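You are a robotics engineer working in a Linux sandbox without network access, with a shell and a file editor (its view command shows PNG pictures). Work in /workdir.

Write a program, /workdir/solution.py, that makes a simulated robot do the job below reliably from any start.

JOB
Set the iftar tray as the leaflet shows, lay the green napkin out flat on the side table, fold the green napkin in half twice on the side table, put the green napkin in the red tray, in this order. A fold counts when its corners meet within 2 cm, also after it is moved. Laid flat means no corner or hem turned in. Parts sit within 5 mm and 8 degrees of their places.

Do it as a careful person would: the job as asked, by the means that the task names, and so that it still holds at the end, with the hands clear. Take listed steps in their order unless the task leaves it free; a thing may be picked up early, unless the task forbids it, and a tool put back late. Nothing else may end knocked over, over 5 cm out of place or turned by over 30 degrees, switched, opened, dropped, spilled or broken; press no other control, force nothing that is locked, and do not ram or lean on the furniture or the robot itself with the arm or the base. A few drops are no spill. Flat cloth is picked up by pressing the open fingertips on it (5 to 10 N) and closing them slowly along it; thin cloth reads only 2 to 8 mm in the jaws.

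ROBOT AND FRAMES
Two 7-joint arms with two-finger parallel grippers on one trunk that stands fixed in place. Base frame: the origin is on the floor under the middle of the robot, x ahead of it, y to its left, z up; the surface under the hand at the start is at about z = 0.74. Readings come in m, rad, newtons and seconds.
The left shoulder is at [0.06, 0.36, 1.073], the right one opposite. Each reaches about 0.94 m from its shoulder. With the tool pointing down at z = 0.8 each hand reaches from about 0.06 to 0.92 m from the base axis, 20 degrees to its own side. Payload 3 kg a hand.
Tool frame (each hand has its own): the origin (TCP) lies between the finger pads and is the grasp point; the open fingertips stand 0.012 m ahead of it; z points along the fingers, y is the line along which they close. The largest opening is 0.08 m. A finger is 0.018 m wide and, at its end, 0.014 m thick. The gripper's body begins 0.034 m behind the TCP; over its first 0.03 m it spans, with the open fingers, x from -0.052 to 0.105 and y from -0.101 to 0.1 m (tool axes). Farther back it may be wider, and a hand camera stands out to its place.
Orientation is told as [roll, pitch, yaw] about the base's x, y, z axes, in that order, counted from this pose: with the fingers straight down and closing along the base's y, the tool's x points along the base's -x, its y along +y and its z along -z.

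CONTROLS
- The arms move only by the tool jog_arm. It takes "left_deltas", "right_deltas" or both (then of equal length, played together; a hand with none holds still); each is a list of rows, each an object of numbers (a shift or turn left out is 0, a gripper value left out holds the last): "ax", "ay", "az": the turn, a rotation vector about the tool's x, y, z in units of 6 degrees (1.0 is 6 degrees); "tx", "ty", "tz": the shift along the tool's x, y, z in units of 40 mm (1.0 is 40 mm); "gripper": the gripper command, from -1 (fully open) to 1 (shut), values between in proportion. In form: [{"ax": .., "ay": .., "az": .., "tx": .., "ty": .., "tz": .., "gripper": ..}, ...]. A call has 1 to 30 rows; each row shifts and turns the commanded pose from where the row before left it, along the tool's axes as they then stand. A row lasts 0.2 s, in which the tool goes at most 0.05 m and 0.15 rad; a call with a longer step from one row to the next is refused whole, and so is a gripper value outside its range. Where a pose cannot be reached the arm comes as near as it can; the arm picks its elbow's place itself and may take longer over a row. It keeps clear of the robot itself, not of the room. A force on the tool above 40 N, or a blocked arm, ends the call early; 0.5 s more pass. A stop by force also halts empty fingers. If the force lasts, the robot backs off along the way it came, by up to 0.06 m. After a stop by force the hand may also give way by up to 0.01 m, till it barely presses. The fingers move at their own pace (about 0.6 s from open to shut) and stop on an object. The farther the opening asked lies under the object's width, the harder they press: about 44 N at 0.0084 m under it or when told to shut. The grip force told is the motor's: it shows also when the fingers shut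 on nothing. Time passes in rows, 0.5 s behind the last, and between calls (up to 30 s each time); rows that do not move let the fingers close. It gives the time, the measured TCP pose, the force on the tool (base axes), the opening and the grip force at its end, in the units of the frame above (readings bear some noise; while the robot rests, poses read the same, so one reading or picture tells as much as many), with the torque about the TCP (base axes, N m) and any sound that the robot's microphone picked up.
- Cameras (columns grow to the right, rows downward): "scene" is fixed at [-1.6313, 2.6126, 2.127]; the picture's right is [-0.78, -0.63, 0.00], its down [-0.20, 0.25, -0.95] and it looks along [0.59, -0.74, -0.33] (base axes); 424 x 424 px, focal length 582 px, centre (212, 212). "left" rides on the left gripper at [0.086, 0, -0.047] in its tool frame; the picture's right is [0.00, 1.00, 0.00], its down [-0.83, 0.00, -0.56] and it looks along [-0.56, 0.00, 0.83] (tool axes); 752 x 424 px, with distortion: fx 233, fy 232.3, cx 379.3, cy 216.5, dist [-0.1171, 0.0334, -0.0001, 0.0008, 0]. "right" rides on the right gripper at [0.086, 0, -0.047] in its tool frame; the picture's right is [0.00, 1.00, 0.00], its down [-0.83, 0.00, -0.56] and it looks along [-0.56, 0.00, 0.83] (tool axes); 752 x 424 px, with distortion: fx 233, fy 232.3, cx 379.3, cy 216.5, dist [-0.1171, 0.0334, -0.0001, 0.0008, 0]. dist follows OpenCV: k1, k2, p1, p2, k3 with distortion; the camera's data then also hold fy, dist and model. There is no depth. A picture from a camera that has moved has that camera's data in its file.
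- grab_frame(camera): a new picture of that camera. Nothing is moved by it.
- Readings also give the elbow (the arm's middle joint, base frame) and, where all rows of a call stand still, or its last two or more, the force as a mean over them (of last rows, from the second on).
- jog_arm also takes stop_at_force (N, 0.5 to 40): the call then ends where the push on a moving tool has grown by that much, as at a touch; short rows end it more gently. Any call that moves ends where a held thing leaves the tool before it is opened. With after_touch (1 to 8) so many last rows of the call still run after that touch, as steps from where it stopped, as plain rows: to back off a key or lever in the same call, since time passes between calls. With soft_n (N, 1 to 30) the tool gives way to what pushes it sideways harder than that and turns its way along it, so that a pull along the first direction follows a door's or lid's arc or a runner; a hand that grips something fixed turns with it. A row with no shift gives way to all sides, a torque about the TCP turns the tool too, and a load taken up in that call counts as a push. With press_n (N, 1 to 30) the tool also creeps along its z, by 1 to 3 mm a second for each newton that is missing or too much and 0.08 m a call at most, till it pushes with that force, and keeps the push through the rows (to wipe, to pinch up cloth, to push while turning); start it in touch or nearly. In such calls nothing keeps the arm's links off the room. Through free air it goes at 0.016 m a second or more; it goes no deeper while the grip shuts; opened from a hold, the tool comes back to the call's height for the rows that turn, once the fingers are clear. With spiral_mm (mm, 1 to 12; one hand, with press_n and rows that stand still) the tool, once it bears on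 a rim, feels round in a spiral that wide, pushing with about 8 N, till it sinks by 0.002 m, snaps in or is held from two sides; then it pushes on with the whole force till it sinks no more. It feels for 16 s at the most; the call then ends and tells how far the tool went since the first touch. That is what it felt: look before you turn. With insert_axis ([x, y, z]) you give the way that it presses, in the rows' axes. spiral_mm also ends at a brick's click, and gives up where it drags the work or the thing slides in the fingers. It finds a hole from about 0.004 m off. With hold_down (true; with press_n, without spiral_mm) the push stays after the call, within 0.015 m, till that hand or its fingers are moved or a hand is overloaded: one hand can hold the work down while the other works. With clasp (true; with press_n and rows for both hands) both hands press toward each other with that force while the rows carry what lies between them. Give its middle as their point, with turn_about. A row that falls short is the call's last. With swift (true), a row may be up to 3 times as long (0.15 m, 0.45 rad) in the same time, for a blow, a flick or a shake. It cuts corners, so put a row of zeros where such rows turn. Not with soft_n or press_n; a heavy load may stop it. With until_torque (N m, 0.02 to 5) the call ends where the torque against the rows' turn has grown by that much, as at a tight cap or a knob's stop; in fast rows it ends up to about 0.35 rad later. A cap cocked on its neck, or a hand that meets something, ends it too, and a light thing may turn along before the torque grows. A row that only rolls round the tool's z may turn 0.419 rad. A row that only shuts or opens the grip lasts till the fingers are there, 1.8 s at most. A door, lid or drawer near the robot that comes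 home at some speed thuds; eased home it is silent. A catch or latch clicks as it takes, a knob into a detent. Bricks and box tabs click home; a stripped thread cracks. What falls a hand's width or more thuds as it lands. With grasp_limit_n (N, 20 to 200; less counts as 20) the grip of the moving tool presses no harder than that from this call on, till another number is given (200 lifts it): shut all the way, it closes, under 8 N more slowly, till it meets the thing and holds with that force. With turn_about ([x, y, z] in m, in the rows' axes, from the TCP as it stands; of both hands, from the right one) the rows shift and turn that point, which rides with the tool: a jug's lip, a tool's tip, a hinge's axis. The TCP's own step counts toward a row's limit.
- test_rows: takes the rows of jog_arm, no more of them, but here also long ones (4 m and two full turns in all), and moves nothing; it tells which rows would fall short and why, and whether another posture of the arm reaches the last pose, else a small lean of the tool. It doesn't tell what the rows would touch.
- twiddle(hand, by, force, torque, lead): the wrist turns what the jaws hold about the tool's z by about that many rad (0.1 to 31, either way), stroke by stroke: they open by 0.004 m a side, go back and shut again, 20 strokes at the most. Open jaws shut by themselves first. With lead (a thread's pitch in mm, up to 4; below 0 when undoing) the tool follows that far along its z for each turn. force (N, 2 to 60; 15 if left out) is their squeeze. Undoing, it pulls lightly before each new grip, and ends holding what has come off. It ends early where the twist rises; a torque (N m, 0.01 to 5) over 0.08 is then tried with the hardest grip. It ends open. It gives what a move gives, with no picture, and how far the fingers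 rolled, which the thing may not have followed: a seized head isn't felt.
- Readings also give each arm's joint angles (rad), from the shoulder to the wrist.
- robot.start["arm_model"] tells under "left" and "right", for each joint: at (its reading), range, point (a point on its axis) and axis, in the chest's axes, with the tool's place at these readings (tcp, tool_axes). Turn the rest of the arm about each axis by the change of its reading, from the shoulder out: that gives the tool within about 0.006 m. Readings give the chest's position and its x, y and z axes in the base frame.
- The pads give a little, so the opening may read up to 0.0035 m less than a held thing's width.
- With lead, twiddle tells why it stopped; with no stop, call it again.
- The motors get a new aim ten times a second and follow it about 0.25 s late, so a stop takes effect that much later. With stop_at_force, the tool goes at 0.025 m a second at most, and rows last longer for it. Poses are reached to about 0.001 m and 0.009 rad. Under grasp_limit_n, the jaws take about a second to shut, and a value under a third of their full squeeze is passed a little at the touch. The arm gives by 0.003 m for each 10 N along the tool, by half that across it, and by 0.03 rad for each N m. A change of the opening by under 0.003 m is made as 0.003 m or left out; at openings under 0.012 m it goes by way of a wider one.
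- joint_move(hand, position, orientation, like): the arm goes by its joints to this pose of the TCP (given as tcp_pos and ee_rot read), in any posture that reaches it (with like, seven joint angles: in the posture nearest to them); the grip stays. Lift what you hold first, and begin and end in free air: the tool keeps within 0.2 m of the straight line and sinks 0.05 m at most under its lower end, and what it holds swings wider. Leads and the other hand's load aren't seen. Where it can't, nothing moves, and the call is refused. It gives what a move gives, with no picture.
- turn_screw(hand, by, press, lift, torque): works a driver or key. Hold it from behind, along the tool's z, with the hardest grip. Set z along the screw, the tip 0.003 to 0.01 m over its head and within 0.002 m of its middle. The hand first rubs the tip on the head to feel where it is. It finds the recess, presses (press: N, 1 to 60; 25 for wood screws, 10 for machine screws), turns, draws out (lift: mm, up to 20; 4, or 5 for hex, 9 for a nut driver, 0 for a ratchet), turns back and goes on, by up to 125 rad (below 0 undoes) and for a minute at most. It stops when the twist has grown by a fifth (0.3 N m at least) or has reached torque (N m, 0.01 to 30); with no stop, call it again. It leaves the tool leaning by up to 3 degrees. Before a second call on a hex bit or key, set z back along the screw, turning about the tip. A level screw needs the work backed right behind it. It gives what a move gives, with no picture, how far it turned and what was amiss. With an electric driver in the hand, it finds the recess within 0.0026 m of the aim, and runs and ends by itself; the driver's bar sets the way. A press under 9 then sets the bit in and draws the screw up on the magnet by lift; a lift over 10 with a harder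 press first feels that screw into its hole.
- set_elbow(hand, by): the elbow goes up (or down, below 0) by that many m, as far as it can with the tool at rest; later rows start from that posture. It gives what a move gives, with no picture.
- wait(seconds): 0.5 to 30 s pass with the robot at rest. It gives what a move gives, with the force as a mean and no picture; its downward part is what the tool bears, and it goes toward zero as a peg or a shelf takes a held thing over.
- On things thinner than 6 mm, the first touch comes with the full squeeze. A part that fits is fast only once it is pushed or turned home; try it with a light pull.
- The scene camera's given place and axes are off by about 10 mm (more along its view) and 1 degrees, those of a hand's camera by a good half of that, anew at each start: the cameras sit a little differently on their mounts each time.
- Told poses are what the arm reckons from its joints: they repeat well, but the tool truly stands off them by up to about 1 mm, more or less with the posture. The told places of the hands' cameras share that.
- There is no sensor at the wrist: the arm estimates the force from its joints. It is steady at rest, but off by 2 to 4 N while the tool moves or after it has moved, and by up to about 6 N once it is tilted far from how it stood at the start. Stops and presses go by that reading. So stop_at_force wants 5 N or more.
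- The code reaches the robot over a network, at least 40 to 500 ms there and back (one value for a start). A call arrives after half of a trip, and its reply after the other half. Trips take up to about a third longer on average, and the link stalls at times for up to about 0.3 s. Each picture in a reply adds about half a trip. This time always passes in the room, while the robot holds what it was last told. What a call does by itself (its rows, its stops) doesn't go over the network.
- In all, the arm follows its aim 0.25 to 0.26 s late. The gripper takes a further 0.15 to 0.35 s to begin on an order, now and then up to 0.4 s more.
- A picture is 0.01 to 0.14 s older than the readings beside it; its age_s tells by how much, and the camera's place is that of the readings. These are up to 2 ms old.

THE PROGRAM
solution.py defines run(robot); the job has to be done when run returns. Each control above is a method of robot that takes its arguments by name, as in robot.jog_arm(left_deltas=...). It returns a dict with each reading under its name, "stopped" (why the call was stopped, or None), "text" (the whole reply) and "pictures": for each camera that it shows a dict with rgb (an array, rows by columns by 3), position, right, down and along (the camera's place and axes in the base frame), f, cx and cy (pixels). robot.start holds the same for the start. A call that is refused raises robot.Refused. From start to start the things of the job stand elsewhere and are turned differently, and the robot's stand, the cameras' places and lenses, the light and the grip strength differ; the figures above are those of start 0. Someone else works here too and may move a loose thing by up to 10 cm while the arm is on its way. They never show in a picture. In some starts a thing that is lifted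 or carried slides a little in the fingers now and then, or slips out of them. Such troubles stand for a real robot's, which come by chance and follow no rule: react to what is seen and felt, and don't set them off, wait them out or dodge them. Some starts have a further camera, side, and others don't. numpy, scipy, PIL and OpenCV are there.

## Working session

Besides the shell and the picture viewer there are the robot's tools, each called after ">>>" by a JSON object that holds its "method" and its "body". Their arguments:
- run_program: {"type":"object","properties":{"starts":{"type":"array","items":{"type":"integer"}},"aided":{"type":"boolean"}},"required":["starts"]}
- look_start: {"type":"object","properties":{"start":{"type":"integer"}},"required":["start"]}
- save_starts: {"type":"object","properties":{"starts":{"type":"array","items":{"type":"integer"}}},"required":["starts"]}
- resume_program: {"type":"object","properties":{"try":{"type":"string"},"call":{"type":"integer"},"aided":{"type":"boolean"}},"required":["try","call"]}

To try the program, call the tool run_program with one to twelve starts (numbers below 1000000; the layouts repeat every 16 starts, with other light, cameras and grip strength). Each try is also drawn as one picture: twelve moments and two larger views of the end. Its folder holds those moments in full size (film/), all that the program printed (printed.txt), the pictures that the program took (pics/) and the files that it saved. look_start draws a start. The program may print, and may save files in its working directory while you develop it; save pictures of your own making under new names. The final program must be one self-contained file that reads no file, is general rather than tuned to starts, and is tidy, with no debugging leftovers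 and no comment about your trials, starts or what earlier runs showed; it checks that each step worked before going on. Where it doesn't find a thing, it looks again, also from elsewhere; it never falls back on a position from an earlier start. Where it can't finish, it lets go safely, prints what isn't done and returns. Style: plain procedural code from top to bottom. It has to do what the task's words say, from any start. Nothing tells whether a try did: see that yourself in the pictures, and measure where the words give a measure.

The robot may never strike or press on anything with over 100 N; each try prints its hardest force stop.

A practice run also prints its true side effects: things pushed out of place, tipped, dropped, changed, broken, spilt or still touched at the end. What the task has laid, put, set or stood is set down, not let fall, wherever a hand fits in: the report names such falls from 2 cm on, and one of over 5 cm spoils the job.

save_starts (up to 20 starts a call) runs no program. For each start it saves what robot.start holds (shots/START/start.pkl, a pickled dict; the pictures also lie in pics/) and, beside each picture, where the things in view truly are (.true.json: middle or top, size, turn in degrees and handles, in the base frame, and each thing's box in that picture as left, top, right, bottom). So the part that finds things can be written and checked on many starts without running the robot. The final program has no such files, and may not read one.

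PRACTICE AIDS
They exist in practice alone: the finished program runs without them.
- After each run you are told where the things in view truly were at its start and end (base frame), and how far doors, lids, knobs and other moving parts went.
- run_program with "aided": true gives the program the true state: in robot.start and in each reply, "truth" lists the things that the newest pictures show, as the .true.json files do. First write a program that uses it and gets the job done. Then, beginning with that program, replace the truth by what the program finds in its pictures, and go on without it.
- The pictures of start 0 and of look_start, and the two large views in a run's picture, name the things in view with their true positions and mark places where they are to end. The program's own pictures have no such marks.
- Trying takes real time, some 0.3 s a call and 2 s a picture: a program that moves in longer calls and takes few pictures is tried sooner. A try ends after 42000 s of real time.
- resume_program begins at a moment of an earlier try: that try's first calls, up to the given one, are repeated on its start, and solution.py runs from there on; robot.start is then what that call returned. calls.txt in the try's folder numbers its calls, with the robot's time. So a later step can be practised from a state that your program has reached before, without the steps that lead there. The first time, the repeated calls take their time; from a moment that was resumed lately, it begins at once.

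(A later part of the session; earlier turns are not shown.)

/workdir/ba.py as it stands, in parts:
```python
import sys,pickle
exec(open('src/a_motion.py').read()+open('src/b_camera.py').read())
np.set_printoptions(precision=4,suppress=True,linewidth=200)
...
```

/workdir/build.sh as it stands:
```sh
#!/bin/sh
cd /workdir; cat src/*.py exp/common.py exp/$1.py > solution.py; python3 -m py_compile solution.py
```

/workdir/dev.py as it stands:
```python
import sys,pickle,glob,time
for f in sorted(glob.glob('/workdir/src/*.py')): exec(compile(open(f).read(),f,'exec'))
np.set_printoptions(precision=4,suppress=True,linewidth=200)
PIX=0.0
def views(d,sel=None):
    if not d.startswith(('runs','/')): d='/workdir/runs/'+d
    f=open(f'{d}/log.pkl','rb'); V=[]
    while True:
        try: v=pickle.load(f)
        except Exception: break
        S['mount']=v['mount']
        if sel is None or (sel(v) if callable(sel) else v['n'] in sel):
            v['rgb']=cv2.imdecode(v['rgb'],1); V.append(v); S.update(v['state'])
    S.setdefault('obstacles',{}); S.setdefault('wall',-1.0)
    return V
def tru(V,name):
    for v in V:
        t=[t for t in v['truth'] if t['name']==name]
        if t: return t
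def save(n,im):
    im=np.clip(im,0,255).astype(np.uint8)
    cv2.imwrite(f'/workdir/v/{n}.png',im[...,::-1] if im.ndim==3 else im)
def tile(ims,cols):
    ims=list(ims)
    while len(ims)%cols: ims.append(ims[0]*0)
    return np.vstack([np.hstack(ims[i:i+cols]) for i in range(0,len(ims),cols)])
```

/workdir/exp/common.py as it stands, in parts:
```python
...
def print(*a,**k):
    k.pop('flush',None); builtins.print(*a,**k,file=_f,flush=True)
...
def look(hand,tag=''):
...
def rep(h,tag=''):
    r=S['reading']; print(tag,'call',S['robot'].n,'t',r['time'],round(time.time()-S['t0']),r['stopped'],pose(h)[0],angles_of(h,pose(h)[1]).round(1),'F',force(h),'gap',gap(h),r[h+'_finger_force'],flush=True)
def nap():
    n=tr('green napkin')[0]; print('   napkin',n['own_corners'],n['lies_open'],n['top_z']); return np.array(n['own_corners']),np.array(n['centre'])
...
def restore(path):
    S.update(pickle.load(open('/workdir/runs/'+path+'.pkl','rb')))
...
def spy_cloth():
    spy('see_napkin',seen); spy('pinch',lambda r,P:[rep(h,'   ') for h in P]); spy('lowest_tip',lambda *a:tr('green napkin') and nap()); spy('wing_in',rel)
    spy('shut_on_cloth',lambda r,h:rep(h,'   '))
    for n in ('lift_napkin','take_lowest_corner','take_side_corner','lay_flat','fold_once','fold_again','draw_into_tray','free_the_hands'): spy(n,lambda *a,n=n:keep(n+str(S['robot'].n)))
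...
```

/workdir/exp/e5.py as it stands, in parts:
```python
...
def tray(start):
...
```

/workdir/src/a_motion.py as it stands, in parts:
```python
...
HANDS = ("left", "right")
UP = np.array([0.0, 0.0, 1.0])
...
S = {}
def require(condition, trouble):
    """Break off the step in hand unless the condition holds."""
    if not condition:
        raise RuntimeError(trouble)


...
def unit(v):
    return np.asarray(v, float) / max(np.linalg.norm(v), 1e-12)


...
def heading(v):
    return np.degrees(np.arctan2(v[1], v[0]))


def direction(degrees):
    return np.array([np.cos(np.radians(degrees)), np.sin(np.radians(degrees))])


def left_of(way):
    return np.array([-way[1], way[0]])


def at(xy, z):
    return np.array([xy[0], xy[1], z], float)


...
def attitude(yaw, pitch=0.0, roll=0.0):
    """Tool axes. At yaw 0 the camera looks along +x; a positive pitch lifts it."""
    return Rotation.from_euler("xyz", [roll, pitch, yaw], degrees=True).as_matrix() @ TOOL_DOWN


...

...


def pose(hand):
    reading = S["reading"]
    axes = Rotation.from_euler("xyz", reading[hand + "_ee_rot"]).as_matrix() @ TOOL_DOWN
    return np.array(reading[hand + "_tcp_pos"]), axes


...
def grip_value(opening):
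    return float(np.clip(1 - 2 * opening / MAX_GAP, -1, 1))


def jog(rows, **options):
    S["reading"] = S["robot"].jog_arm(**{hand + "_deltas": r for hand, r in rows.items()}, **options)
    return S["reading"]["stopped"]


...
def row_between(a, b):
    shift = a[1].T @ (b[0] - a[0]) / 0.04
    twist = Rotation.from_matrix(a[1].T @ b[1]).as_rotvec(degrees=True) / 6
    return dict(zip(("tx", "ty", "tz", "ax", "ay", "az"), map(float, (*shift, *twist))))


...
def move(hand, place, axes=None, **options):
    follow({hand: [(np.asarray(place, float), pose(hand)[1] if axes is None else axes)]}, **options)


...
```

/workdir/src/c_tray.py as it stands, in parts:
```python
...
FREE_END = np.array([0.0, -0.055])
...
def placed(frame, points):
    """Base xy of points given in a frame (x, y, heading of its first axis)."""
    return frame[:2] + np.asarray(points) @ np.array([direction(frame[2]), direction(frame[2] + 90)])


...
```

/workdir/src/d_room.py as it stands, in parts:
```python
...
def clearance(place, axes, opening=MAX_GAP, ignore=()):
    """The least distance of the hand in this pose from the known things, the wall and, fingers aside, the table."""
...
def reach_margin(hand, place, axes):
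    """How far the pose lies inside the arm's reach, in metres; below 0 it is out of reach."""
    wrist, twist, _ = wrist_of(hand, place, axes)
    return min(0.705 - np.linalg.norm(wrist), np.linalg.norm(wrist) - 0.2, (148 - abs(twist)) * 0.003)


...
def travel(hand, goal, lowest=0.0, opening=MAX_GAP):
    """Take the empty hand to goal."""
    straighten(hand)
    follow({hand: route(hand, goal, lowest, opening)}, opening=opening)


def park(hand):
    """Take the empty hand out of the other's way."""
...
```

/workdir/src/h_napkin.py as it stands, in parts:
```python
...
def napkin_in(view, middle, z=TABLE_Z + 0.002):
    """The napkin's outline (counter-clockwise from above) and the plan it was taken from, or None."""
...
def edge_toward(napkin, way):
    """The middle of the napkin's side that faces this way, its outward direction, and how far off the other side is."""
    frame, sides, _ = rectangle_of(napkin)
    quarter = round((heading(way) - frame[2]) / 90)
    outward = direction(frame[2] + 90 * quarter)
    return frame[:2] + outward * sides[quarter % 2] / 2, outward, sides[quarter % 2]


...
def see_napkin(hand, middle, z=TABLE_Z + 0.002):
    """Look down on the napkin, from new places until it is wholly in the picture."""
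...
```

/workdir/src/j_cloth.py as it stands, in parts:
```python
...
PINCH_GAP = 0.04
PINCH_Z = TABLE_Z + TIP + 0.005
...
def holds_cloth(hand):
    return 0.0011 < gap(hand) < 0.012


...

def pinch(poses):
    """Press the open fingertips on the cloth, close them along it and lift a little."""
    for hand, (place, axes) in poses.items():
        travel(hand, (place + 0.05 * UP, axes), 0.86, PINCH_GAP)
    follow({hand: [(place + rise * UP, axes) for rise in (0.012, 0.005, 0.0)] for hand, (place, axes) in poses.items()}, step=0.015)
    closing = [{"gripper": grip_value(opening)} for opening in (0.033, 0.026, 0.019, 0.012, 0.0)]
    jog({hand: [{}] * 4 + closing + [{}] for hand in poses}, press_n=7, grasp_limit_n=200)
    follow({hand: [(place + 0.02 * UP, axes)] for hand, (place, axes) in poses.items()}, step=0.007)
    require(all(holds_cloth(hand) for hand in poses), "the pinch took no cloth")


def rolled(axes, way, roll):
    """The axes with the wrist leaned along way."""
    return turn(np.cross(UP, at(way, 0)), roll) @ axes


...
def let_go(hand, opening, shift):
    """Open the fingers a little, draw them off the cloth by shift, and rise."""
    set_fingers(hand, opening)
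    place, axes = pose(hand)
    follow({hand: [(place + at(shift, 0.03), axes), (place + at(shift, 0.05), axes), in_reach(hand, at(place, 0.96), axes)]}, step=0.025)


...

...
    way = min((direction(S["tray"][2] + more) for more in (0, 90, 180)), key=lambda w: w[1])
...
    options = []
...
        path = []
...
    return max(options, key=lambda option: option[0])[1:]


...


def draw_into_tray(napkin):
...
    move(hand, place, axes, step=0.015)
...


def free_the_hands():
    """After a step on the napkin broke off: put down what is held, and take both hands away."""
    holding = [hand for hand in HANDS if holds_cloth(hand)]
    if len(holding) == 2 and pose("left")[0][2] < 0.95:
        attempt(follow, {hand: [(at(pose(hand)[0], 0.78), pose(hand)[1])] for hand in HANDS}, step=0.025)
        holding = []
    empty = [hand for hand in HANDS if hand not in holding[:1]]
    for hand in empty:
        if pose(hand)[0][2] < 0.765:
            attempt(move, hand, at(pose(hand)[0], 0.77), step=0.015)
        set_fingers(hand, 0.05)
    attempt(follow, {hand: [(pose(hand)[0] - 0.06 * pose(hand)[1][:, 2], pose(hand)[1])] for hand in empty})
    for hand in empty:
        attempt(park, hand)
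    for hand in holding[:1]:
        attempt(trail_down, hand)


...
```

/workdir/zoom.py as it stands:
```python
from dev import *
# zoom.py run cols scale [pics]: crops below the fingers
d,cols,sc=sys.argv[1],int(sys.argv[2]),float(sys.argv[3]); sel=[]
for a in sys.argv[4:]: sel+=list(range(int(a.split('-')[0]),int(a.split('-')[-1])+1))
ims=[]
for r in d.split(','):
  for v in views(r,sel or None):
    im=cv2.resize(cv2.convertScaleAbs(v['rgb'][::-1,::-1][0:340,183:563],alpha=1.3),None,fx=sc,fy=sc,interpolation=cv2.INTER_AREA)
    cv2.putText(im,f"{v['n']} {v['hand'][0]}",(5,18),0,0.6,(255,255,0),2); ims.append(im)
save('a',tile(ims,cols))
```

View /workdir/v/a.png

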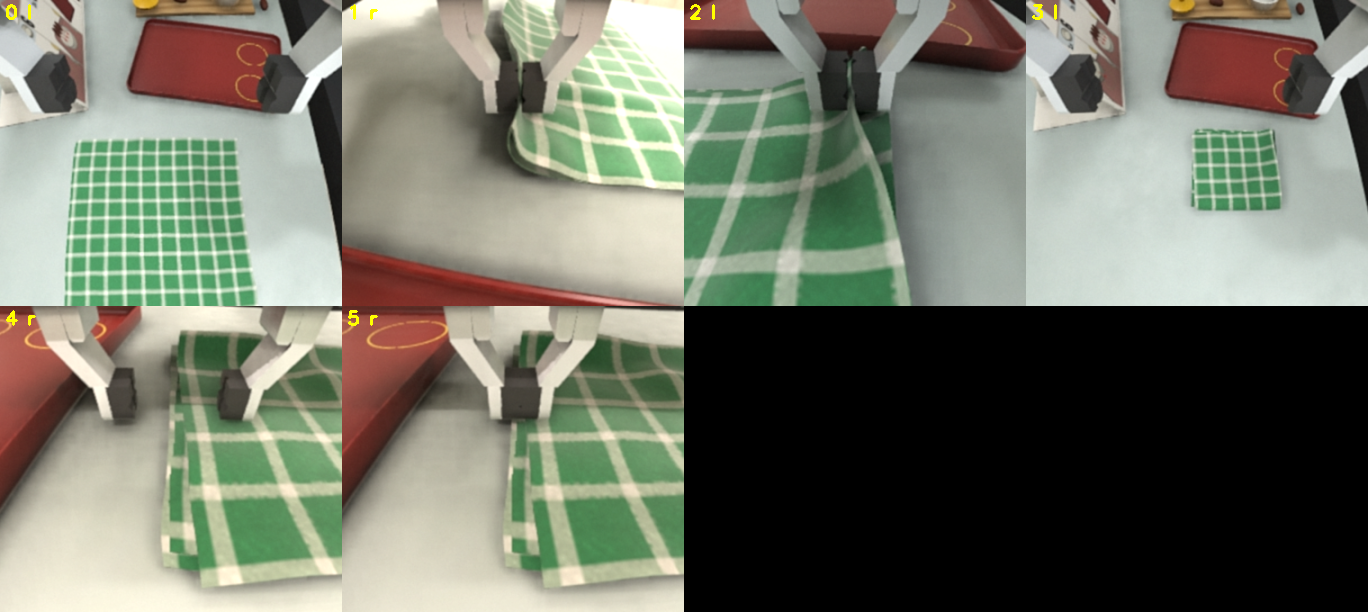

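```bash
cd /workdir
python3 - <<'E'
p='src/j_cloth.py'; s=open(p).read()
a=s.index('def take_edge('); b=s.index('def free_the_hands')
s=s[:a]+'''def way_into_tray(start, outward):
    """The hand, and the poses with which it swings the napkin round by its crease and draws it over the rim into the tray."""
    way = min((direction(S["tray"][2] + more) for more in (0, 90, 180)), key=lambda w: w[1])
    profile = ((-0.14, 0.805), (-0.08, 0.805), (-0.03, 0.785), (0.0, 0.78), (0.04, 0.775), (0.058, 0.774))
    options = []
    for hand, sense, pitch, aside, roll in itertools.product(HANDS, (1, -1), (0, 12, -12), (0, 0.012, -0.012), (15, 0, -15)):
        middle = placed(S["tray"], FREE_END - [0, 0.004]) + aside * left_of(way)
        swing = sense * (sense * (heading(way) - heading(outward)) % 360)
        yaw = heading(outward) + (90 if hand == "left" else -90) * sense
        first, last = start - 0.075 * outward, middle - 0.255 * way
        path = []
        for part in np.linspace(0, 1, 13):
            axle = first + (last - first) * [(1 - np.cos(np.pi * part)) / 2, min(1, 0.5 + 2 * part)]
            path.append((at(axle + 0.075 * direction(heading(outward) + part * swing), 0.775), attitude(yaw + part * swing, pitch)))
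        path += [(at(middle + along * way, z), rolled(path[-1][1], way, roll * (along > 0.05))) for along, z in profile]
        room = min(min(clearance(*p, 0.02), reach_margin(hand, *p) + 0.01, 0.015) for p in path[::2])
        ease = 0.0001 * (roll - abs(pitch)) - 0.3 * abs(aside) + 0.02 * sense * (first - last)[0]
        options.append((room + ease, hand, path))
    return max(options, key=lambda option: option[0])[1:]


FOLLOWING = 1


def draw_into_tray(napkin):
    """Take the crease of the second fold and draw the napkin along by it, so that its corners stay on each other."""
    edge, outward, _ = edge_toward(napkin, direction(90))
    hand, path = way_into_tray(edge - 0.022 * outward, outward)
    place, axes = at(edge - 0.007 * outward, 0.7565), path[0][1]
    park(other(hand))
    travel(hand, (at(place, 0.8), axes), 0.88, 0.03)
    move(hand, place, axes, step=0.015)
    inward = row_between((place, axes), (place - at(0.0038 * FOLLOWING * outward, 0), axes))
    jog({hand: [dict(inward, gripper=grip_value(opening)) for opening in (0.022, 0.014, 0.0)] + [inward, {}, {}]}, grasp_limit_n=200)
    require(holds_cloth(hand), "the fingers missed the crease")
    follow({hand: [(at(pose(hand)[0], 0.77), axes)] + path}, step=0.02)
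    let_go(hand, 0.02, 0.01 * unit(path[-1][0] - path[-2][0])[:2])


'''+s[b:]
open(p,'w').write(s)
p='src/a_motion.py'; s=open(p).read()
s=s.replace('''def pose(hand):''','''def other(hand):
    return "left" if hand == "right" else "right"


def pose(hand):''')
open(p,'w').write(s)
E
cat > exp/e19.py <<'E'
def main(robot):
    global follow,FOLLOWING
    restore('066_start3/fold_again36'); spy_cloth()
    f0=follow
    def show(h):
        look(h); rep(h); C,c=nap(); print('   dist',sorted(int(1000*np.linalg.norm(a-b)) for a,b in itertools.combinations(C,2)))
    def follow(P,**k):
        if k.get('step')!=0.02: return f0(P,**k)
        (h,p),=P.items(); show(h)
        for part in (p[:8],p[8:14],p[14:]): f0({h:part},**k); show(h)
    n=napkin_in(look('left'),np.array([.46,.2]))
    draw_into_tray(n); park('right'); see_napkin('left',placed(S['tray'],FREE_END))
E
./build.sh e19
```

```text
(no output)
```

>>> {"method": "resume_program", "body": {"try": "066_start3", "call": 182, "aided": true}}

```text
start 3: the program ran to its end; ended at 261 s after 6 calls; force stops 0; side effects: napkin is still touched; picture: runs/067_start3/film.png
truly, at the start (base frame, m): red tray middle [0.422, -0.032, 0.748], turned 81.0 degrees; steel coaster middle [0.473, -0.321, 0.758], turned -86.0 degrees; tea glass middle [0.585, -0.429, 0.784], turned 171.0 degrees; glass cover middle [0.567, -0.225, 0.766], turned -114.0 degrees; date bowl middle [0.366, -0.252, 0.762], turned -86.0 degrees; date middle [0.482, -0.234, 0.759], turned -19.0 degrees; green napkin middle [0.476, 0.158, 0.759], its own corners [[0.447, 0.129, 0.741], [0.393, 0.172, 0.756], [0.443, 0.205, 0.754], [0.563, 0.099, 0.743]], 27% lying open; side table top [0.625, -0.065, 0.74],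 turned -90.0 degrees; red tray top [0.476, -0.041, 0.744], turned 81.0 degrees; iftar tray leaflet middle [0.801, -0.1, 0.873], turned -79.0 degrees; wooden board middle [0.446, -0.281, 0.745], turned -86.0 degrees
truly, at the end (base frame, m): red tray middle [0.422, -0.032, 0.748], turned 81.0 degrees; steel coaster middle [0.473, -0.321, 0.758], turned -86.0 degrees; tea glass middle [0.585, -0.429, 0.784], turned 171.0 degrees; glass cover middle [0.567, -0.225, 0.766], turned -114.0 degrees; date bowl middle [0.366, -0.252, 0.762], turned -86.0 degrees; date middle [0.265, -0.238, 0.749], turned -84.0 degrees; date middle [0.482, -0.234, 0.759], turned -19.0 degrees; date middle [0.272, -0.334, 0.749], turned -85.0 degrees; green napkin middle [0.461, 0.2, 0.743], its own corners [[0.527, 0.126, 0.743], [0.538, 0.134, 0.744], [0.531, 0.127, 0.741], [0.532, 0.124, 0.741]], 26% lying open; side table top [0.625, -0.065, 0.74], turned -90.0 degrees; red tray top [0.476, -0.041, 0.744], turned 81.0 degrees; wooden board middle [0.446, -0.281, 0.745], turned -86.0 degrees
```

```bash
cd /workdir; head -c 5000 runs/067_start3/log.txt; python3 zoom.py 067_start3 3 0.9
```

```text
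  [pic 0 left call 1 t 251.7 ]
EXC RuntimeError('the fingers missed the crease') [('main', 1509), ('g', 1472), ('draw_into_tray', 1365), ('require', 23)]
```

View /workdir/v/a.png

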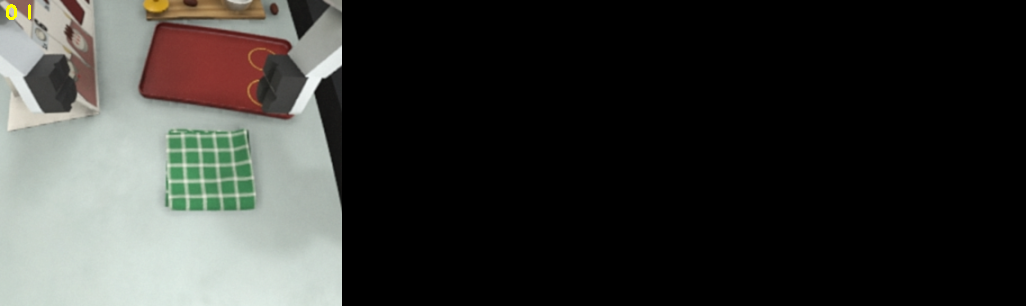

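```bash
cd /workdir && cat > exp/e19.py <<'E'
def main(robot):
    global follow,FOLLOWING,jog
    restore('066_start3/fold_again36'); spy_cloth()
    f0=follow; j0=jog
    def show(h):
        look(h); rep(h); C,c=nap(); print('   dist',sorted(int(1000*np.linalg.norm(a-b)) for a,b in itertools.combinations(C,2)))
    def jog(R,**k):
        if 'grasp_limit_n' not in k: return j0(R,**k)
        h,=R; show(h); r=j0(R,**k); show(h); return r
    def follow(P,**k):
        if k.get('step')!=0.02: return f0(P,**k)
        (h,p),=P.items()
        for part in (p[:8],p[8:14],p[14:]): f0({h:part},**k); show(h)
    n=napkin_in(look('left'),np.array([.46,.2]))
    draw_into_tray(n); park('right'); see_napkin('left',placed(S['tray'],FREE_END))
E
./build.sh e19
```

```text
(no output)
```

>>> {"method": "resume_program", "body": {"try": "066_start3", "call": 182, "aided": true}}

```text
start 3: the program ran to its end; ended at 261 s after 8 calls; force stops 0; side effects: napkin is still touched; picture: runs/068_start3/film.png
truly, at the start (base frame, m): red tray middle [0.422, -0.032, 0.748], turned 81.0 degrees; steel coaster middle [0.473, -0.321, 0.758], turned -86.0 degrees; tea glass middle [0.585, -0.429, 0.784], turned 171.0 degrees; glass cover middle [0.567, -0.225, 0.766], turned -114.0 degrees; date bowl middle [0.366, -0.252, 0.762], turned -86.0 degrees; date middle [0.482, -0.234, 0.759], turned -19.0 degrees; green napkin middle [0.476, 0.158, 0.759], its own corners [[0.447, 0.129, 0.741], [0.393, 0.172, 0.756], [0.443, 0.205, 0.754], [0.563, 0.099, 0.743]], 27% lying open; side table top [0.625, -0.065, 0.74], turned -90.0 degrees; red tray top [0.476, -0.041, 0.744], turned 81.0 degrees; iftar tray leaflet middle [0.801, -0.1, 0.873], turned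 -79.0 degrees; wooden board middle [0.446, -0.281, 0.745], turned -86.0 degrees
truly, at the end (base frame, m): red tray middle [0.422, -0.032, 0.748], turned 81.0 degrees; steel coaster middle [0.473, -0.321, 0.758], turned -86.0 degrees; tea glass middle [0.585, -0.429, 0.784], turned 171.0 degrees; glass cover middle [0.567, -0.225, 0.766], turned -114.0 degrees; date bowl middle [0.366, -0.252, 0.762], turned -86.0 degrees; date middle [0.265, -0.238, 0.749], turned -84.0 degrees; date middle [0.482, -0.234, 0.759], turned -19.0 degrees; date middle [0.272, -0.334, 0.749], turned -85.0 degrees; green napkin middle [0.461, 0.2, 0.743], its own corners [[0.527, 0.125, 0.743], [0.538, 0.134, 0.744], [0.531, 0.127, 0.741], [0.532, 0.124, 0.741]], 27% lying open; side table top [0.625, -0.065, 0.74], turned -90.0 degrees; red tray top [0.476, -0.041, 0.744], turned 81.0 degrees; wooden board middle [0.446, -0.281, 0.745], turned -86.0 degrees
```

```bash
cd /workdir; head -c 5000 runs/068_start3/log.txt; python3 zoom.py 068_start3 3 1.2
```

```text
  [pic 0 left call 1 t 251.7 ]
  [pic 1 left call 6 t 259.2 draw_into_tray/jog]
 call 6 t 259.2 22 None [0.4594 0.2729 0.7564] [0.1 0.1 0.1] F [-0.1  1.5  2.5] gap 0.0304 0.1
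   napkin [[0.527, 0.125, 0.743], [0.538, 0.134, 0.744], [0.531, 0.127, 0.741], [0.532, 0.124, 0.741]] 0.26 0.761
   dist [3, 4, 5, 10, 12, 14]
  [pic 2 left call 8 t 261.1 draw_into_tray/jog]
 call 8 t 261.1 36 None [0.4593 0.2581 0.7561] [0.1 0.1 0.1] F [0.2 1.4 1.9] gap 0.0 22.7
   napkin [[0.527, 0.125, 0.743], [0.538, 0.134, 0.744], [0.531, 0.127, 0.741], [0.532, 0.124, 0.741]] 0.27 0.761
   dist [3, 4, 5, 10, 12, 14]
EXC RuntimeError('the fingers missed the crease') [('main', 1512), ('g', 1472), ('draw_into_tray', 1365), ('require', 23)]
```

View /workdir/v/a.png

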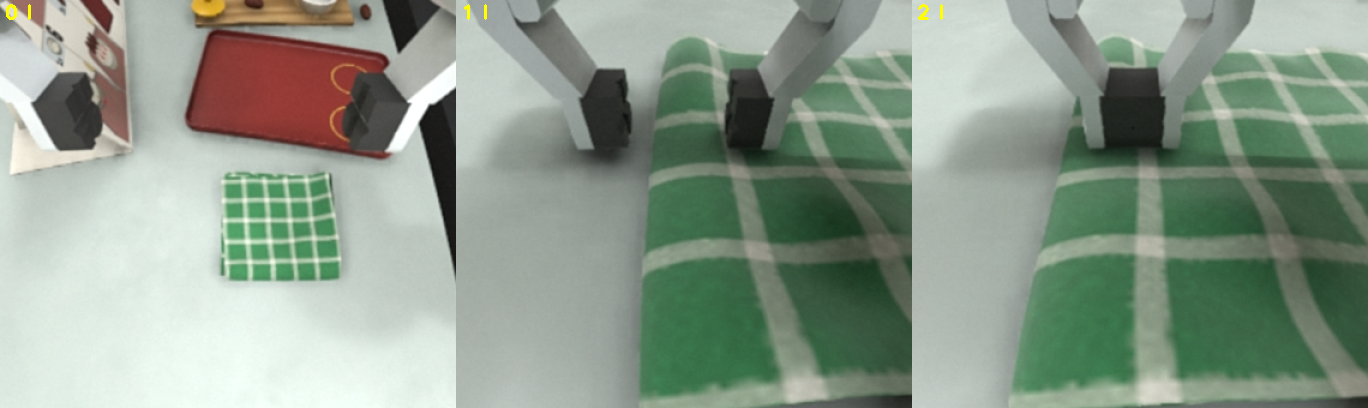

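```bash
cd /workdir && python3 - <<'E'
p='src/j_cloth.py'; s=open(p).read()
a=s.index('def pinch('); b=s.index('def rolled')
s=s[:a]+'''def pinch(poses, drift=(0.0, 0.0)):
    """Press the open fingertips on the cloth, close them along it while the hands shift by drift, and lift a little."""
    for hand, (place, axes) in poses.items():
        travel(hand, (place + 0.05 * UP, axes), 0.86, PINCH_GAP)
    follow({hand: [(place + rise * UP, axes) for rise in (0.012, 0.005, 0.0)] for hand, (place, axes) in poses.items()}, step=0.015)
    rows = {}
    for hand, (place, axes) in poses.items():
        shift = row_between((place, axes), (place + at(drift, 0) / 5, axes))
        rows[hand] = [{}] * 4 + [dict(shift, gripper=grip_value(opening)) for opening in (0.033, 0.026, 0.019, 0.012, 0.0)] + [{}]
    jog(rows, press_n=7, grasp_limit_n=200)
    follow({hand: [(place + at(drift, 0.02), axes)] for hand, (place, axes) in poses.items()}, step=0.007)
    require(all(holds_cloth(hand) for hand in poses), "the pinch took no cloth")


'''+s[b:]
a=s.index('FOLLOWING = 1'); b=s.index('def free_the_hands')
s=s[:a]+'''DRIFT = 0.016


def draw_into_tray(napkin):
    """Pinch the crease of the second fold and draw the napkin along by it, so that its corners stay on each other."""
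    edge, outward, _ = edge_toward(napkin, direction(90))
    hand, path = way_into_tray(edge - 0.025 * outward, outward)
    park(other(hand))
    pinch({hand: (at(edge - 0.012 * outward, PINCH_Z), path[0][1])}, -DRIFT * outward)
    follow({hand: path}, step=0.02)
    let_go(hand, 0.02, 0.01 * unit(path[-1][0] - path[-2][0])[:2])


'''+s[b:]
open(p,'w').write(s)
E
./build.sh e19
```

```text
(no output)
```

>>> {"method": "resume_program", "body": {"try": "066_start3", "call": 182, "aided": true}}

```text
start 3: the program ran to its end; ended at 264 s after 10 calls; force stops 0; side effects: napkin is still touched; picture: runs/069_start3/film.png
truly, at the start (base frame, m): red tray middle [0.422, -0.032, 0.748], turned 81.0 degrees; steel coaster middle [0.473, -0.321, 0.758], turned -86.0 degrees; tea glass middle [0.585, -0.429, 0.784], turned 171.0 degrees; glass cover middle [0.567, -0.225, 0.766], turned -114.0 degrees; date bowl middle [0.366, -0.252, 0.762], turned -86.0 degrees; date middle [0.482, -0.234, 0.759], turned -19.0 degrees; green napkin middle [0.476, 0.158, 0.759], its own corners [[0.447, 0.129, 0.741], [0.393, 0.172, 0.756], [0.443, 0.205, 0.754], [0.563, 0.099, 0.743]], 27% lying open; side table top [0.625, -0.065, 0.74], turned -90.0 degrees; red tray top [0.476, -0.041, 0.744], turned 81.0 degrees; iftar tray leaflet middle [0.801, -0.1, 0.873], turned -79.0 degrees; wooden board middle [0.446, -0.281, 0.745], turned -86.0 degrees
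truly, at the end (base frame, m): red tray middle [0.422, -0.032, 0.748], turned 81.0 degrees; steel coaster middle [0.473, -0.321, 0.758], turned -86.0 degrees; tea glass middle [0.585, -0.429, 0.784], turned 171.0 degrees; glass cover middle [0.567, -0.225, 0.766], turned -114.0 degrees; date bowl middle [0.366, -0.252, 0.762], turned -86.0 degrees; date middle [0.265, -0.238, 0.749], turned -84.0 degrees; date middle [0.482, -0.234, 0.759], turned -19.0 degrees; date middle [0.272, -0.334, 0.749], turned -85.0 degrees; green napkin middle [0.46, 0.187, 0.746], its own corners [[0.525, 0.109, 0.743], [0.541, 0.14, 0.744], [0.528, 0.11, 0.741], [0.529, 0.107, 0.741]], 25% lying open; side table top [0.625, -0.065, 0.74], turned -90.0 degrees; red tray top [0.476, -0.041, 0.744], turned 81.0 degrees; wooden board middle [0.446, -0.281, 0.745], turned -86.0 degrees
```

```bash
cd /workdir; head -c 5000 runs/069_start3/log.txt; python3 zoom.py 069_start3 3 1.1 1-6
```

```text
  [pic 0 left call 1 t 251.7 ]
  [pic 1 left call 6 t 259.8 draw_into_tray/pinch/jog]
 call 6 t 259.8 17 None [0.4597 0.2686 0.7566] [-0.2  0.1 -0. ] F [-0.9  0.3  3.4] gap 0.04 0.1
   napkin [[0.527, 0.126, 0.743], [0.538, 0.134, 0.744], [0.531, 0.127, 0.741], [0.532, 0.124, 0.741]] 0.27 0.761
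   dist [3, 4, 5, 10, 12, 13]
  [pic 2 left call 8 t 262.5 draw_into_tray/pinch/jog]
 call 8 t 262.5 32 None [0.4602 0.2526 0.7547] [-0.2 -0.2 -0.2] F [-1.   3.1  7.1] gap 0.0021 13.7
   napkin [[0.525, 0.111, 0.743], [0.541, 0.138, 0.743], [0.528, 0.112, 0.741], [0.529, 0.109, 0.741]] 0.26 0.77
   dist [3, 3, 4, 29, 31, 31]
pinch call 10 t 264.1: {..} [-0.    -0.016] -> None
EXC TypeError('spy_cloth.<locals>.<lambda>() takes 2 positional arguments but 3 were given') [('main', 1510), ('g', 1470), ('draw_into_tray', 1363), ('g', 1471)]
```

View /workdir/v/a.png

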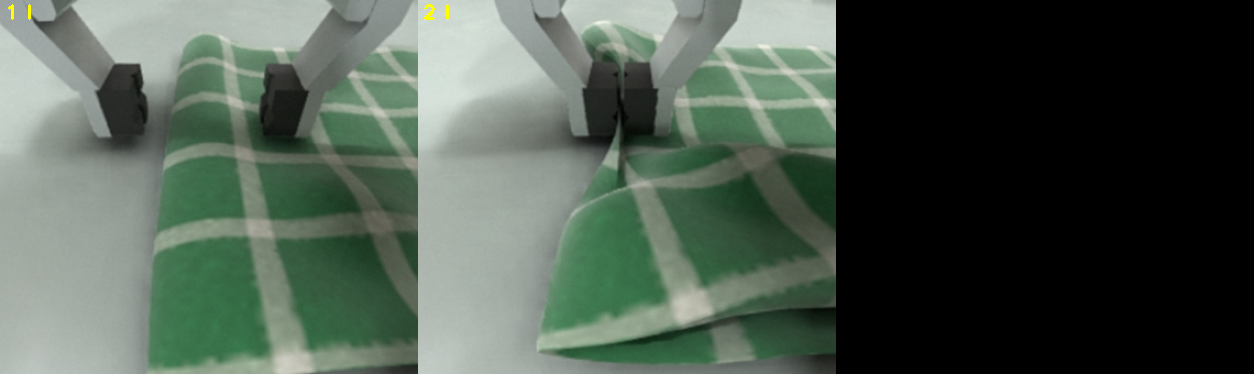

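```bash
cd /workdir
sed -i "s/spy('pinch',lambda r,P:/spy('pinch',lambda r,P,*a:/" exp/common.py && python3 - <<'E'
p='src/j_cloth.py'; s=open(p).read()
a=s.index('def pinch('); b=s.index('def rolled')
s=s[:a]+'''def pinch(poses):
    """Press the open fingertips on the cloth, close them along it and lift a little."""
    for hand, (place, axes) in poses.items():
        travel(hand, (place + 0.05 * UP, axes), 0.86, PINCH_GAP)
    follow({hand: [(place + rise * UP, axes) for rise in (0.012, 0.005, 0.0)] for hand, (place, axes) in poses.items()}, step=0.015)
    closing = [{"gripper": grip_value(opening)} for opening in (0.033, 0.026, 0.019, 0.012, 0.0)]
    jog({hand: [{}] * 4 + closing + [{}] for hand in poses}, press_n=7, grasp_limit_n=200)
    follow({hand: [(place + 0.02 * UP, axes)] for hand, (place, axes) in poses.items()}, step=0.007)
    require(all(holds_cloth(hand) for hand in poses), "the pinch took no cloth")


'''+s[b:]
a=s.index('def way_into_tray'); b=s.index('def free_the_hands')
s=s[:a]+'''def way_into_tray(start, outward):
    """The hand, and the poses with which it swings the napkin round by its crease and draws it over the rim into the tray."""
    way = min((direction(S["tray"][2] + more) for more in (0, 90, 180)), key=lambda w: w[1])
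    profile = ((-0.14, 0.8, 15), (-0.08, 0.8, 15), (-0.03, 0.785, 8), (0.03, 0.775, 4), (0.06, 0.767, 0), (0.067, 0.761, 0))
    options = []
    for hand, sense, aside in itertools.product(HANDS, (1, -1), (0, 0.008, -0.008)):
        middle = placed(S["tray"], FREE_END - [0, 0.003]) + aside * left_of(way)
        swing = sense * (sense * (heading(way) - heading(outward)) % 360)
        yaw = heading(outward) - 90 - 90 * sense
        first, last = start - 0.08 * outward, middle - 0.26 * way
        path = []
        for part in np.linspace(0, 1, 13):
            axle = first + (last - first) * [(1 - np.cos(np.pi * part)) / 2, min(1, 0.5 + 2 * part)]
            path.append((at(axle + 0.08 * direction(heading(outward) + part * swing), 0.77), attitude(yaw + part * swing)))
        path += [(at(middle + along * way, z), rolled(path[-1][1], way, -roll)) for along, z, roll in profile]
        room = min(min(clearance(*p, 0.02), reach_margin(hand, *p) + 0.01, 0.015) for p in path[:-2])
        options.append((room - 0.3 * abs(aside) + 0.02 * sense * (first - last)[0], hand, path))
    return max(options, key=lambda option: option[0])[1:]


def draw_into_tray(napkin):
    """Pinch along the crease of the second fold, which wraps all layers, and draw the napkin into the tray by it."""
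    edge, outward, _ = edge_toward(napkin, direction(90))
    xy = edge - 0.009 * outward
    hand, path = way_into_tray(xy, outward)
    park(other(hand))
    pinch({hand: (at(xy, PINCH_Z), path[0][1])})
    follow({hand: path}, step=0.02)
    let_go(hand, PINCH_GAP, (0, 0))


'''+s[b:]
open(p,'w').write(s)
E
./build.sh e19
```

```text
(no output)
```

>>> {"method": "resume_program", "body": {"try": "066_start3", "call": 182, "aided": true}}

```text
start 3: the program ran to its end; ended at 293 s after 26 calls; force stops 0; side effects: none; picture: runs/070_start3/film.png
truly, at the start (base frame, m): red tray middle [0.422, -0.032, 0.748], turned 81.0 degrees; steel coaster middle [0.473, -0.321, 0.758], turned -86.0 degrees; tea glass middle [0.585, -0.429, 0.784], turned 171.0 degrees; glass cover middle [0.567, -0.225, 0.766], turned -114.0 degrees; date bowl middle [0.366, -0.252, 0.762], turned -86.0 degrees; date middle [0.482, -0.234, 0.759], turned -19.0 degrees; green napkin middle [0.476, 0.158, 0.759], its own corners [[0.447, 0.129, 0.741], [0.393, 0.172, 0.756], [0.443, 0.205, 0.754], [0.563, 0.099, 0.743]], 27% lying open; side table top [0.625, -0.065, 0.74], turned -90.0 degrees; red tray top [0.476, -0.041, 0.744], turned 81.0 degrees; iftar tray leaflet middle [0.801, -0.1, 0.873], turned -79.0 degrees; wooden board middle [0.446, -0.281, 0.745], turned -86.0 degrees
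truly, at the end (base frame, m): red tray middle [0.422, -0.032, 0.748], turned 81.0 degrees; steel coaster middle [0.473, -0.321, 0.758], turned -86.0 degrees; tea glass middle [0.585, -0.429, 0.784], turned 171.0 degrees; glass cover middle [0.567, -0.225, 0.766], turned -114.0 degrees; date bowl middle [0.366, -0.252, 0.762], turned -86.0 degrees; date middle [0.265, -0.238, 0.749], turned -84.0 degrees; date middle [0.482, -0.234, 0.759], turned -19.0 degrees; date middle [0.272, -0.334, 0.749], turned -85.0 degrees; green napkin middle [0.468, -0.037, 0.746], its own corners [[0.4, 0.04, 0.746], [0.391, 0.022, 0.748], [0.396, 0.032, 0.745], [0.396, 0.04, 0.745]], 27% lying open; side table top [0.625, -0.065, 0.74], turned -90.0 degrees; red tray top [0.476, -0.041, 0.744], turned 81.0 degrees; wooden board middle [0.446, -0.281, 0.745], turned -86.0 degrees; iftar tray leaflet middle [0.801, -0.1, 0.873], turned -79.0 degrees
```

```bash
cd /workdir; head -c 5000 runs/070_start3/log.txt; python3 zoom.py 070_start3 3 1.1 1-6
```

```text
  [pic 0 left call 1 t 251.7 ]
  [pic 1 left call 6 t 261.0 draw_into_tray/pinch/jog]
 call 6 t 261.0 19 None [0.46   0.2711 0.7576] [90.2 -0.3 -0.1] F [-1.3  1.8  1.7] gap 0.04 0.1
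   napkin [[0.527, 0.125, 0.743], [0.538, 0.134, 0.744], [0.531, 0.127, 0.741], [0.532, 0.124, 0.741]] 0.26 0.761
   dist [3, 4, 5, 10, 12, 14]
  [pic 2 left call 8 t 269.1 draw_into_tray/pinch/jog]
 call 8 t 269.1 68 None [0.4606 0.2706 0.7551] [90.  -0.3 -0.1] F [-2.9  1.1  6.7] gap 0.0021 5.2
   napkin [[0.533, 0.127, 0.742], [0.543, 0.144, 0.743], [0.536, 0.133, 0.741], [0.537, 0.127, 0.741]] 0.25 0.761
   dist [4, 6, 6, 13, 18, 19]
pinch call 10 t 270.8: {..} -> None
    call 10 t 270.8 78 None [0.4581 0.2712 0.7746] [90.1  0.2 -0.2] F [-0.7  1.2  1.1] gap 0.0021 5.1
  [pic 3 left call 13 t 275.9 draw_into_tray/follow]
 call 13 t 275.9 126 None [0.5721 0.1877 0.7699] [-20.3  -0.    0.3] F [-0.8  1.   0.7] gap 0.0021 4.4
   napkin [[0.444, 0.1, 0.742], [0.464, 0.094, 0.743], [0.45, 0.097, 0.741], [0.444, 0.095, 0.741]] 0.25 0.772
   dist [5, 6, 6, 14, 20, 20]
  [pic 4 left call 16 t 280.4 draw_into_tray/follow]
 call 16 t 280.4 168 None [0.5015 0.0975 0.8002] [-99.1 -14.9   2.2] F [-1.1  1.   0.9] gap 0.0021 4.8
   napkin [[0.4, 0.201, 0.742], [0.398, 0.176, 0.743], [0.398, 0.193, 0.741], [0.395, 0.2, 0.741]] 0.23 0.799
   dist [5, 7, 8, 17, 24, 25]
  [pic 5 left call 19 t 284.1 draw_into_tray/follow]
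 call 19 t 284.1 215 None [ 0.4688 -0.1078  0.7606] [-99.1  -0.    0.1] F [-0.4  2.1  1.9] gap 0.0021 4.8
   napkin [[0.4, 0.042, 0.746], [0.391, 0.021, 0.747], [0.396, 0.033, 0.745], [0.396, 0.041, 0.745]] 0.26 0.776
   dist [4, 8, 9, 13, 20, 22]
draw_into_tray call 22 t 288.0: {..} -> None
  [pic 6 left call 26 t 292.7 see_napkin]
see_napkin call 26 t 292.7: left [ 0.4763 -0.0406] -> {..}
   area 0.25 True [ 0.47  -0.04  89.021] [158. 151.] [ 5. 10.  9.  3.]
   napkin [[0.4, 0.04, 0.746], [0.391, 0.022, 0.748], [0.396, 0.032, 0.745], [0.396, 0.04, 0.745]] 0.27 0.762
   dist [4, 8, 9, 11, 18, 20]
```

View /workdir/v/a.png

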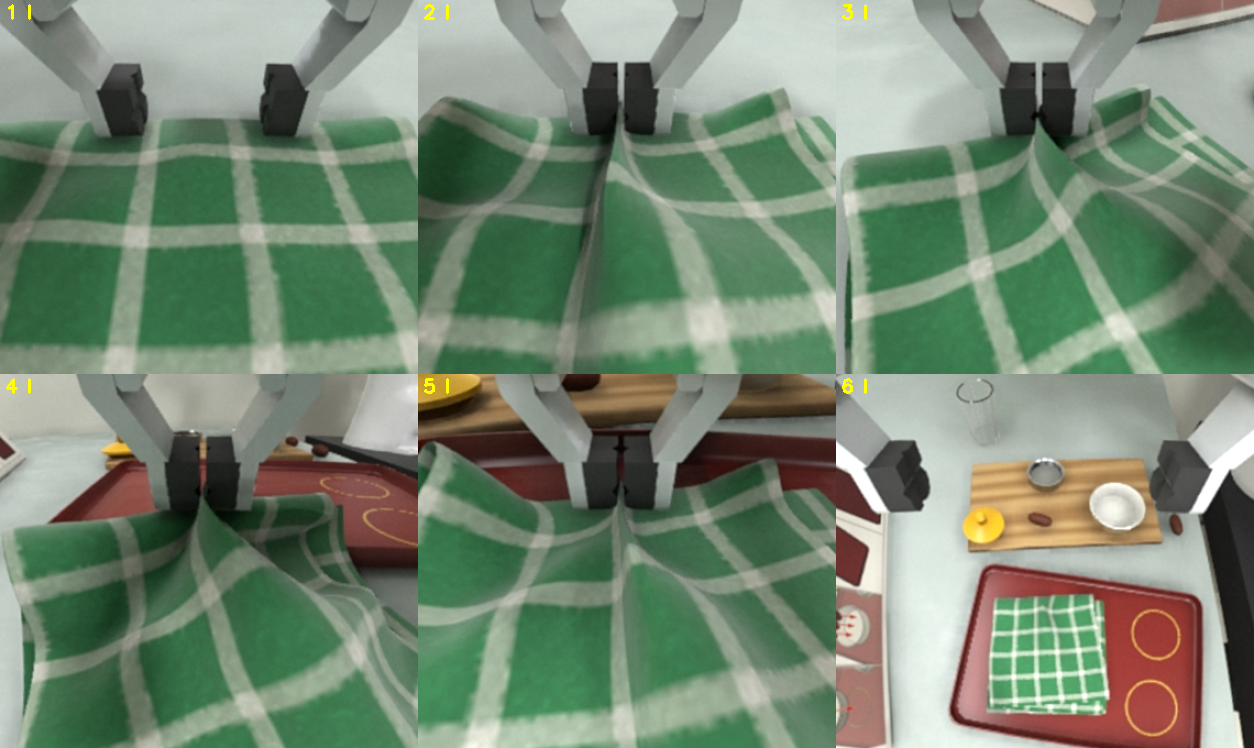

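```bash
cd /workdir
sed -i 's/xy = edge - 0.009 \* outward/xy = edge - 0.004 * outward/; s/(0.03, 0.775, 4), (0.06, 0.767, 0), (0.067, 0.761, 0))/(0.04, 0.775, 4), (0.082, 0.767, 0), (0.07, 0.762, 0))/' src/j_cloth.py && sed -i 's/for part in (p\[:8\],p\[8:14\],p\[14:\])/for part in (p[:14],p[14:-1],p[-1:])/' exp/e19.py && ./build.sh e19
```

```text
(no output)
```

>>> {"method": "resume_program", "body": {"try": "066_start3", "call": 182, "aided": true}}

```text
start 3: the program ran to its end; ended at 294 s after 27 calls; force stops 0; side effects: none; picture: runs/071_start3/film.png
truly, at the start (base frame, m): red tray middle [0.422, -0.032, 0.748], turned 81.0 degrees; steel coaster middle [0.473, -0.321, 0.758], turned -86.0 degrees; tea glass middle [0.585, -0.429, 0.784], turned 171.0 degrees; glass cover middle [0.567, -0.225, 0.766], turned -114.0 degrees; date bowl middle [0.366, -0.252, 0.762], turned -86.0 degrees; date middle [0.482, -0.234, 0.759], turned -19.0 degrees; green napkin middle [0.476, 0.158, 0.759], its own corners [[0.447, 0.129, 0.741], [0.393, 0.172, 0.756], [0.443, 0.205, 0.754], [0.563, 0.099, 0.743]], 27% lying open; side table top [0.625, -0.065, 0.74], turned -90.0 degrees; red tray top [0.476, -0.041, 0.744], turned 81.0 degrees; iftar tray leaflet middle [0.801, -0.1, 0.873], turned -79.0 degrees; wooden board middle [0.446, -0.281, 0.745], turned -86.0 degrees
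truly, at the end (base frame, m): red tray middle [0.422, -0.032, 0.748], turned 81.0 degrees; steel coaster middle [0.473, -0.321, 0.758], turned -86.0 degrees; tea glass middle [0.585, -0.429, 0.784], turned 171.0 degrees; glass cover middle [0.567, -0.225, 0.766], turned -114.0 degrees; date bowl middle [0.366, -0.252, 0.762], turned -86.0 degrees; date middle [0.265, -0.238, 0.749], turned -84.0 degrees; date middle [0.482, -0.234, 0.759], turned -19.0 degrees; date middle [0.272, -0.334, 0.749], turned -85.0 degrees; green napkin middle [0.459, -0.035, 0.751], its own corners [[0.381, 0.033, 0.745], [0.364, -0.007, 0.745], [0.378, 0.015, 0.745], [0.378, 0.031, 0.745]], 24% lying open; side table top [0.625, -0.065, 0.74], turned -90.0 degrees; red tray top [0.476, -0.041, 0.744], turned 81.0 degrees; wooden board middle [0.446, -0.281, 0.745], turned -86.0 degrees; iftar tray leaflet middle [0.801, -0.1, 0.873], turned -79.0 degrees
```

```bash
cd /workdir; grep -v pic runs/071_start3/log.txt | head -c 3000; python3 zoom.py 071_start3 3 0.9 1-6
```

```text
 call 6 t 260.9 29 None [0.4589 0.277  0.7573] [89.9  0.   0.1] F [-0.7  1.4  1.9] gap 0.04 0.1
   napkin [[0.527, 0.126, 0.743], [0.538, 0.134, 0.744], [0.531, 0.127, 0.741], [0.532, 0.124, 0.741]] 0.26 0.761
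   dist [3, 4, 5, 10, 12, 13]
 call 8 t 269.3 102 None [0.4597 0.2765 0.7549] [89.9 -0.2  0.1] F [-2.8  1.5  6.5] gap 0.0018 5.7
   napkin [[0.533, 0.13, 0.742], [0.542, 0.147, 0.743], [0.536, 0.135, 0.741], [0.537, 0.13, 0.741]] 0.24 0.764
   dist [4, 5, 5, 13, 17, 19]
pinch call 10 t 270.9: {..} -> None
    call 10 t 270.9 117 None [0.4576 0.2762 0.7737] [89.9  0.3 -0. ] F [-1.   1.6  1. ] gap 0.0018 6.0
 call 14 t 280.2 216 None [0.5017 0.0975 0.8003] [-98.9 -14.8   2.2] F [-0.9  0.9  0.9] gap 0.0018 5.0
   napkin [[0.369, 0.161, 0.742], [0.378, 0.136, 0.743], [0.369, 0.153, 0.741], [0.366, 0.157, 0.741]] 0.22 0.797
   dist [5, 5, 8, 19, 24, 26]
 call 17 t 283.9 260 None [ 0.4664 -0.1225  0.7664] [-98.9  -0.1  -0.1] F [-0.1  2.9  2.4] gap 0.0018 6.0
   napkin [[0.384, 0.019, 0.745], [0.371, -0.018, 0.745], [0.381, 0.001, 0.745], [0.38, 0.017, 0.745]] 0.22 0.78
   dist [4, 16, 18, 21, 36, 39]
 call 20 t 284.9 276 None [ 0.4684 -0.1095  0.7631] [-98.9   0.3  -0.2] F [0.1 1.2 2.5] gap 0.0018 6.0
   napkin [[0.381, 0.025, 0.745], [0.368, -0.017, 0.745], [0.38, 0.007, 0.745], [0.378, 0.023, 0.745]] 0.22 0.78
   dist [3, 16, 18, 26, 41, 43]
draw_into_tray call 23 t 288.7: {..} -> None
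see_napkin call 27 t 293.5: left [ 0.4763 -0.0406] -> {..}
   area 0.227 True [ 0.453 -0.038  2.726] [162. 150.] [ 3. 15. 52.  7.]
   napkin [[0.381, 0.033, 0.745], [0.364, -0.007, 0.745], [0.378, 0.015, 0.745], [0.378, 0.031, 0.745]] 0.24 0.775
   dist [3, 16, 18, 26, 40, 43]
```

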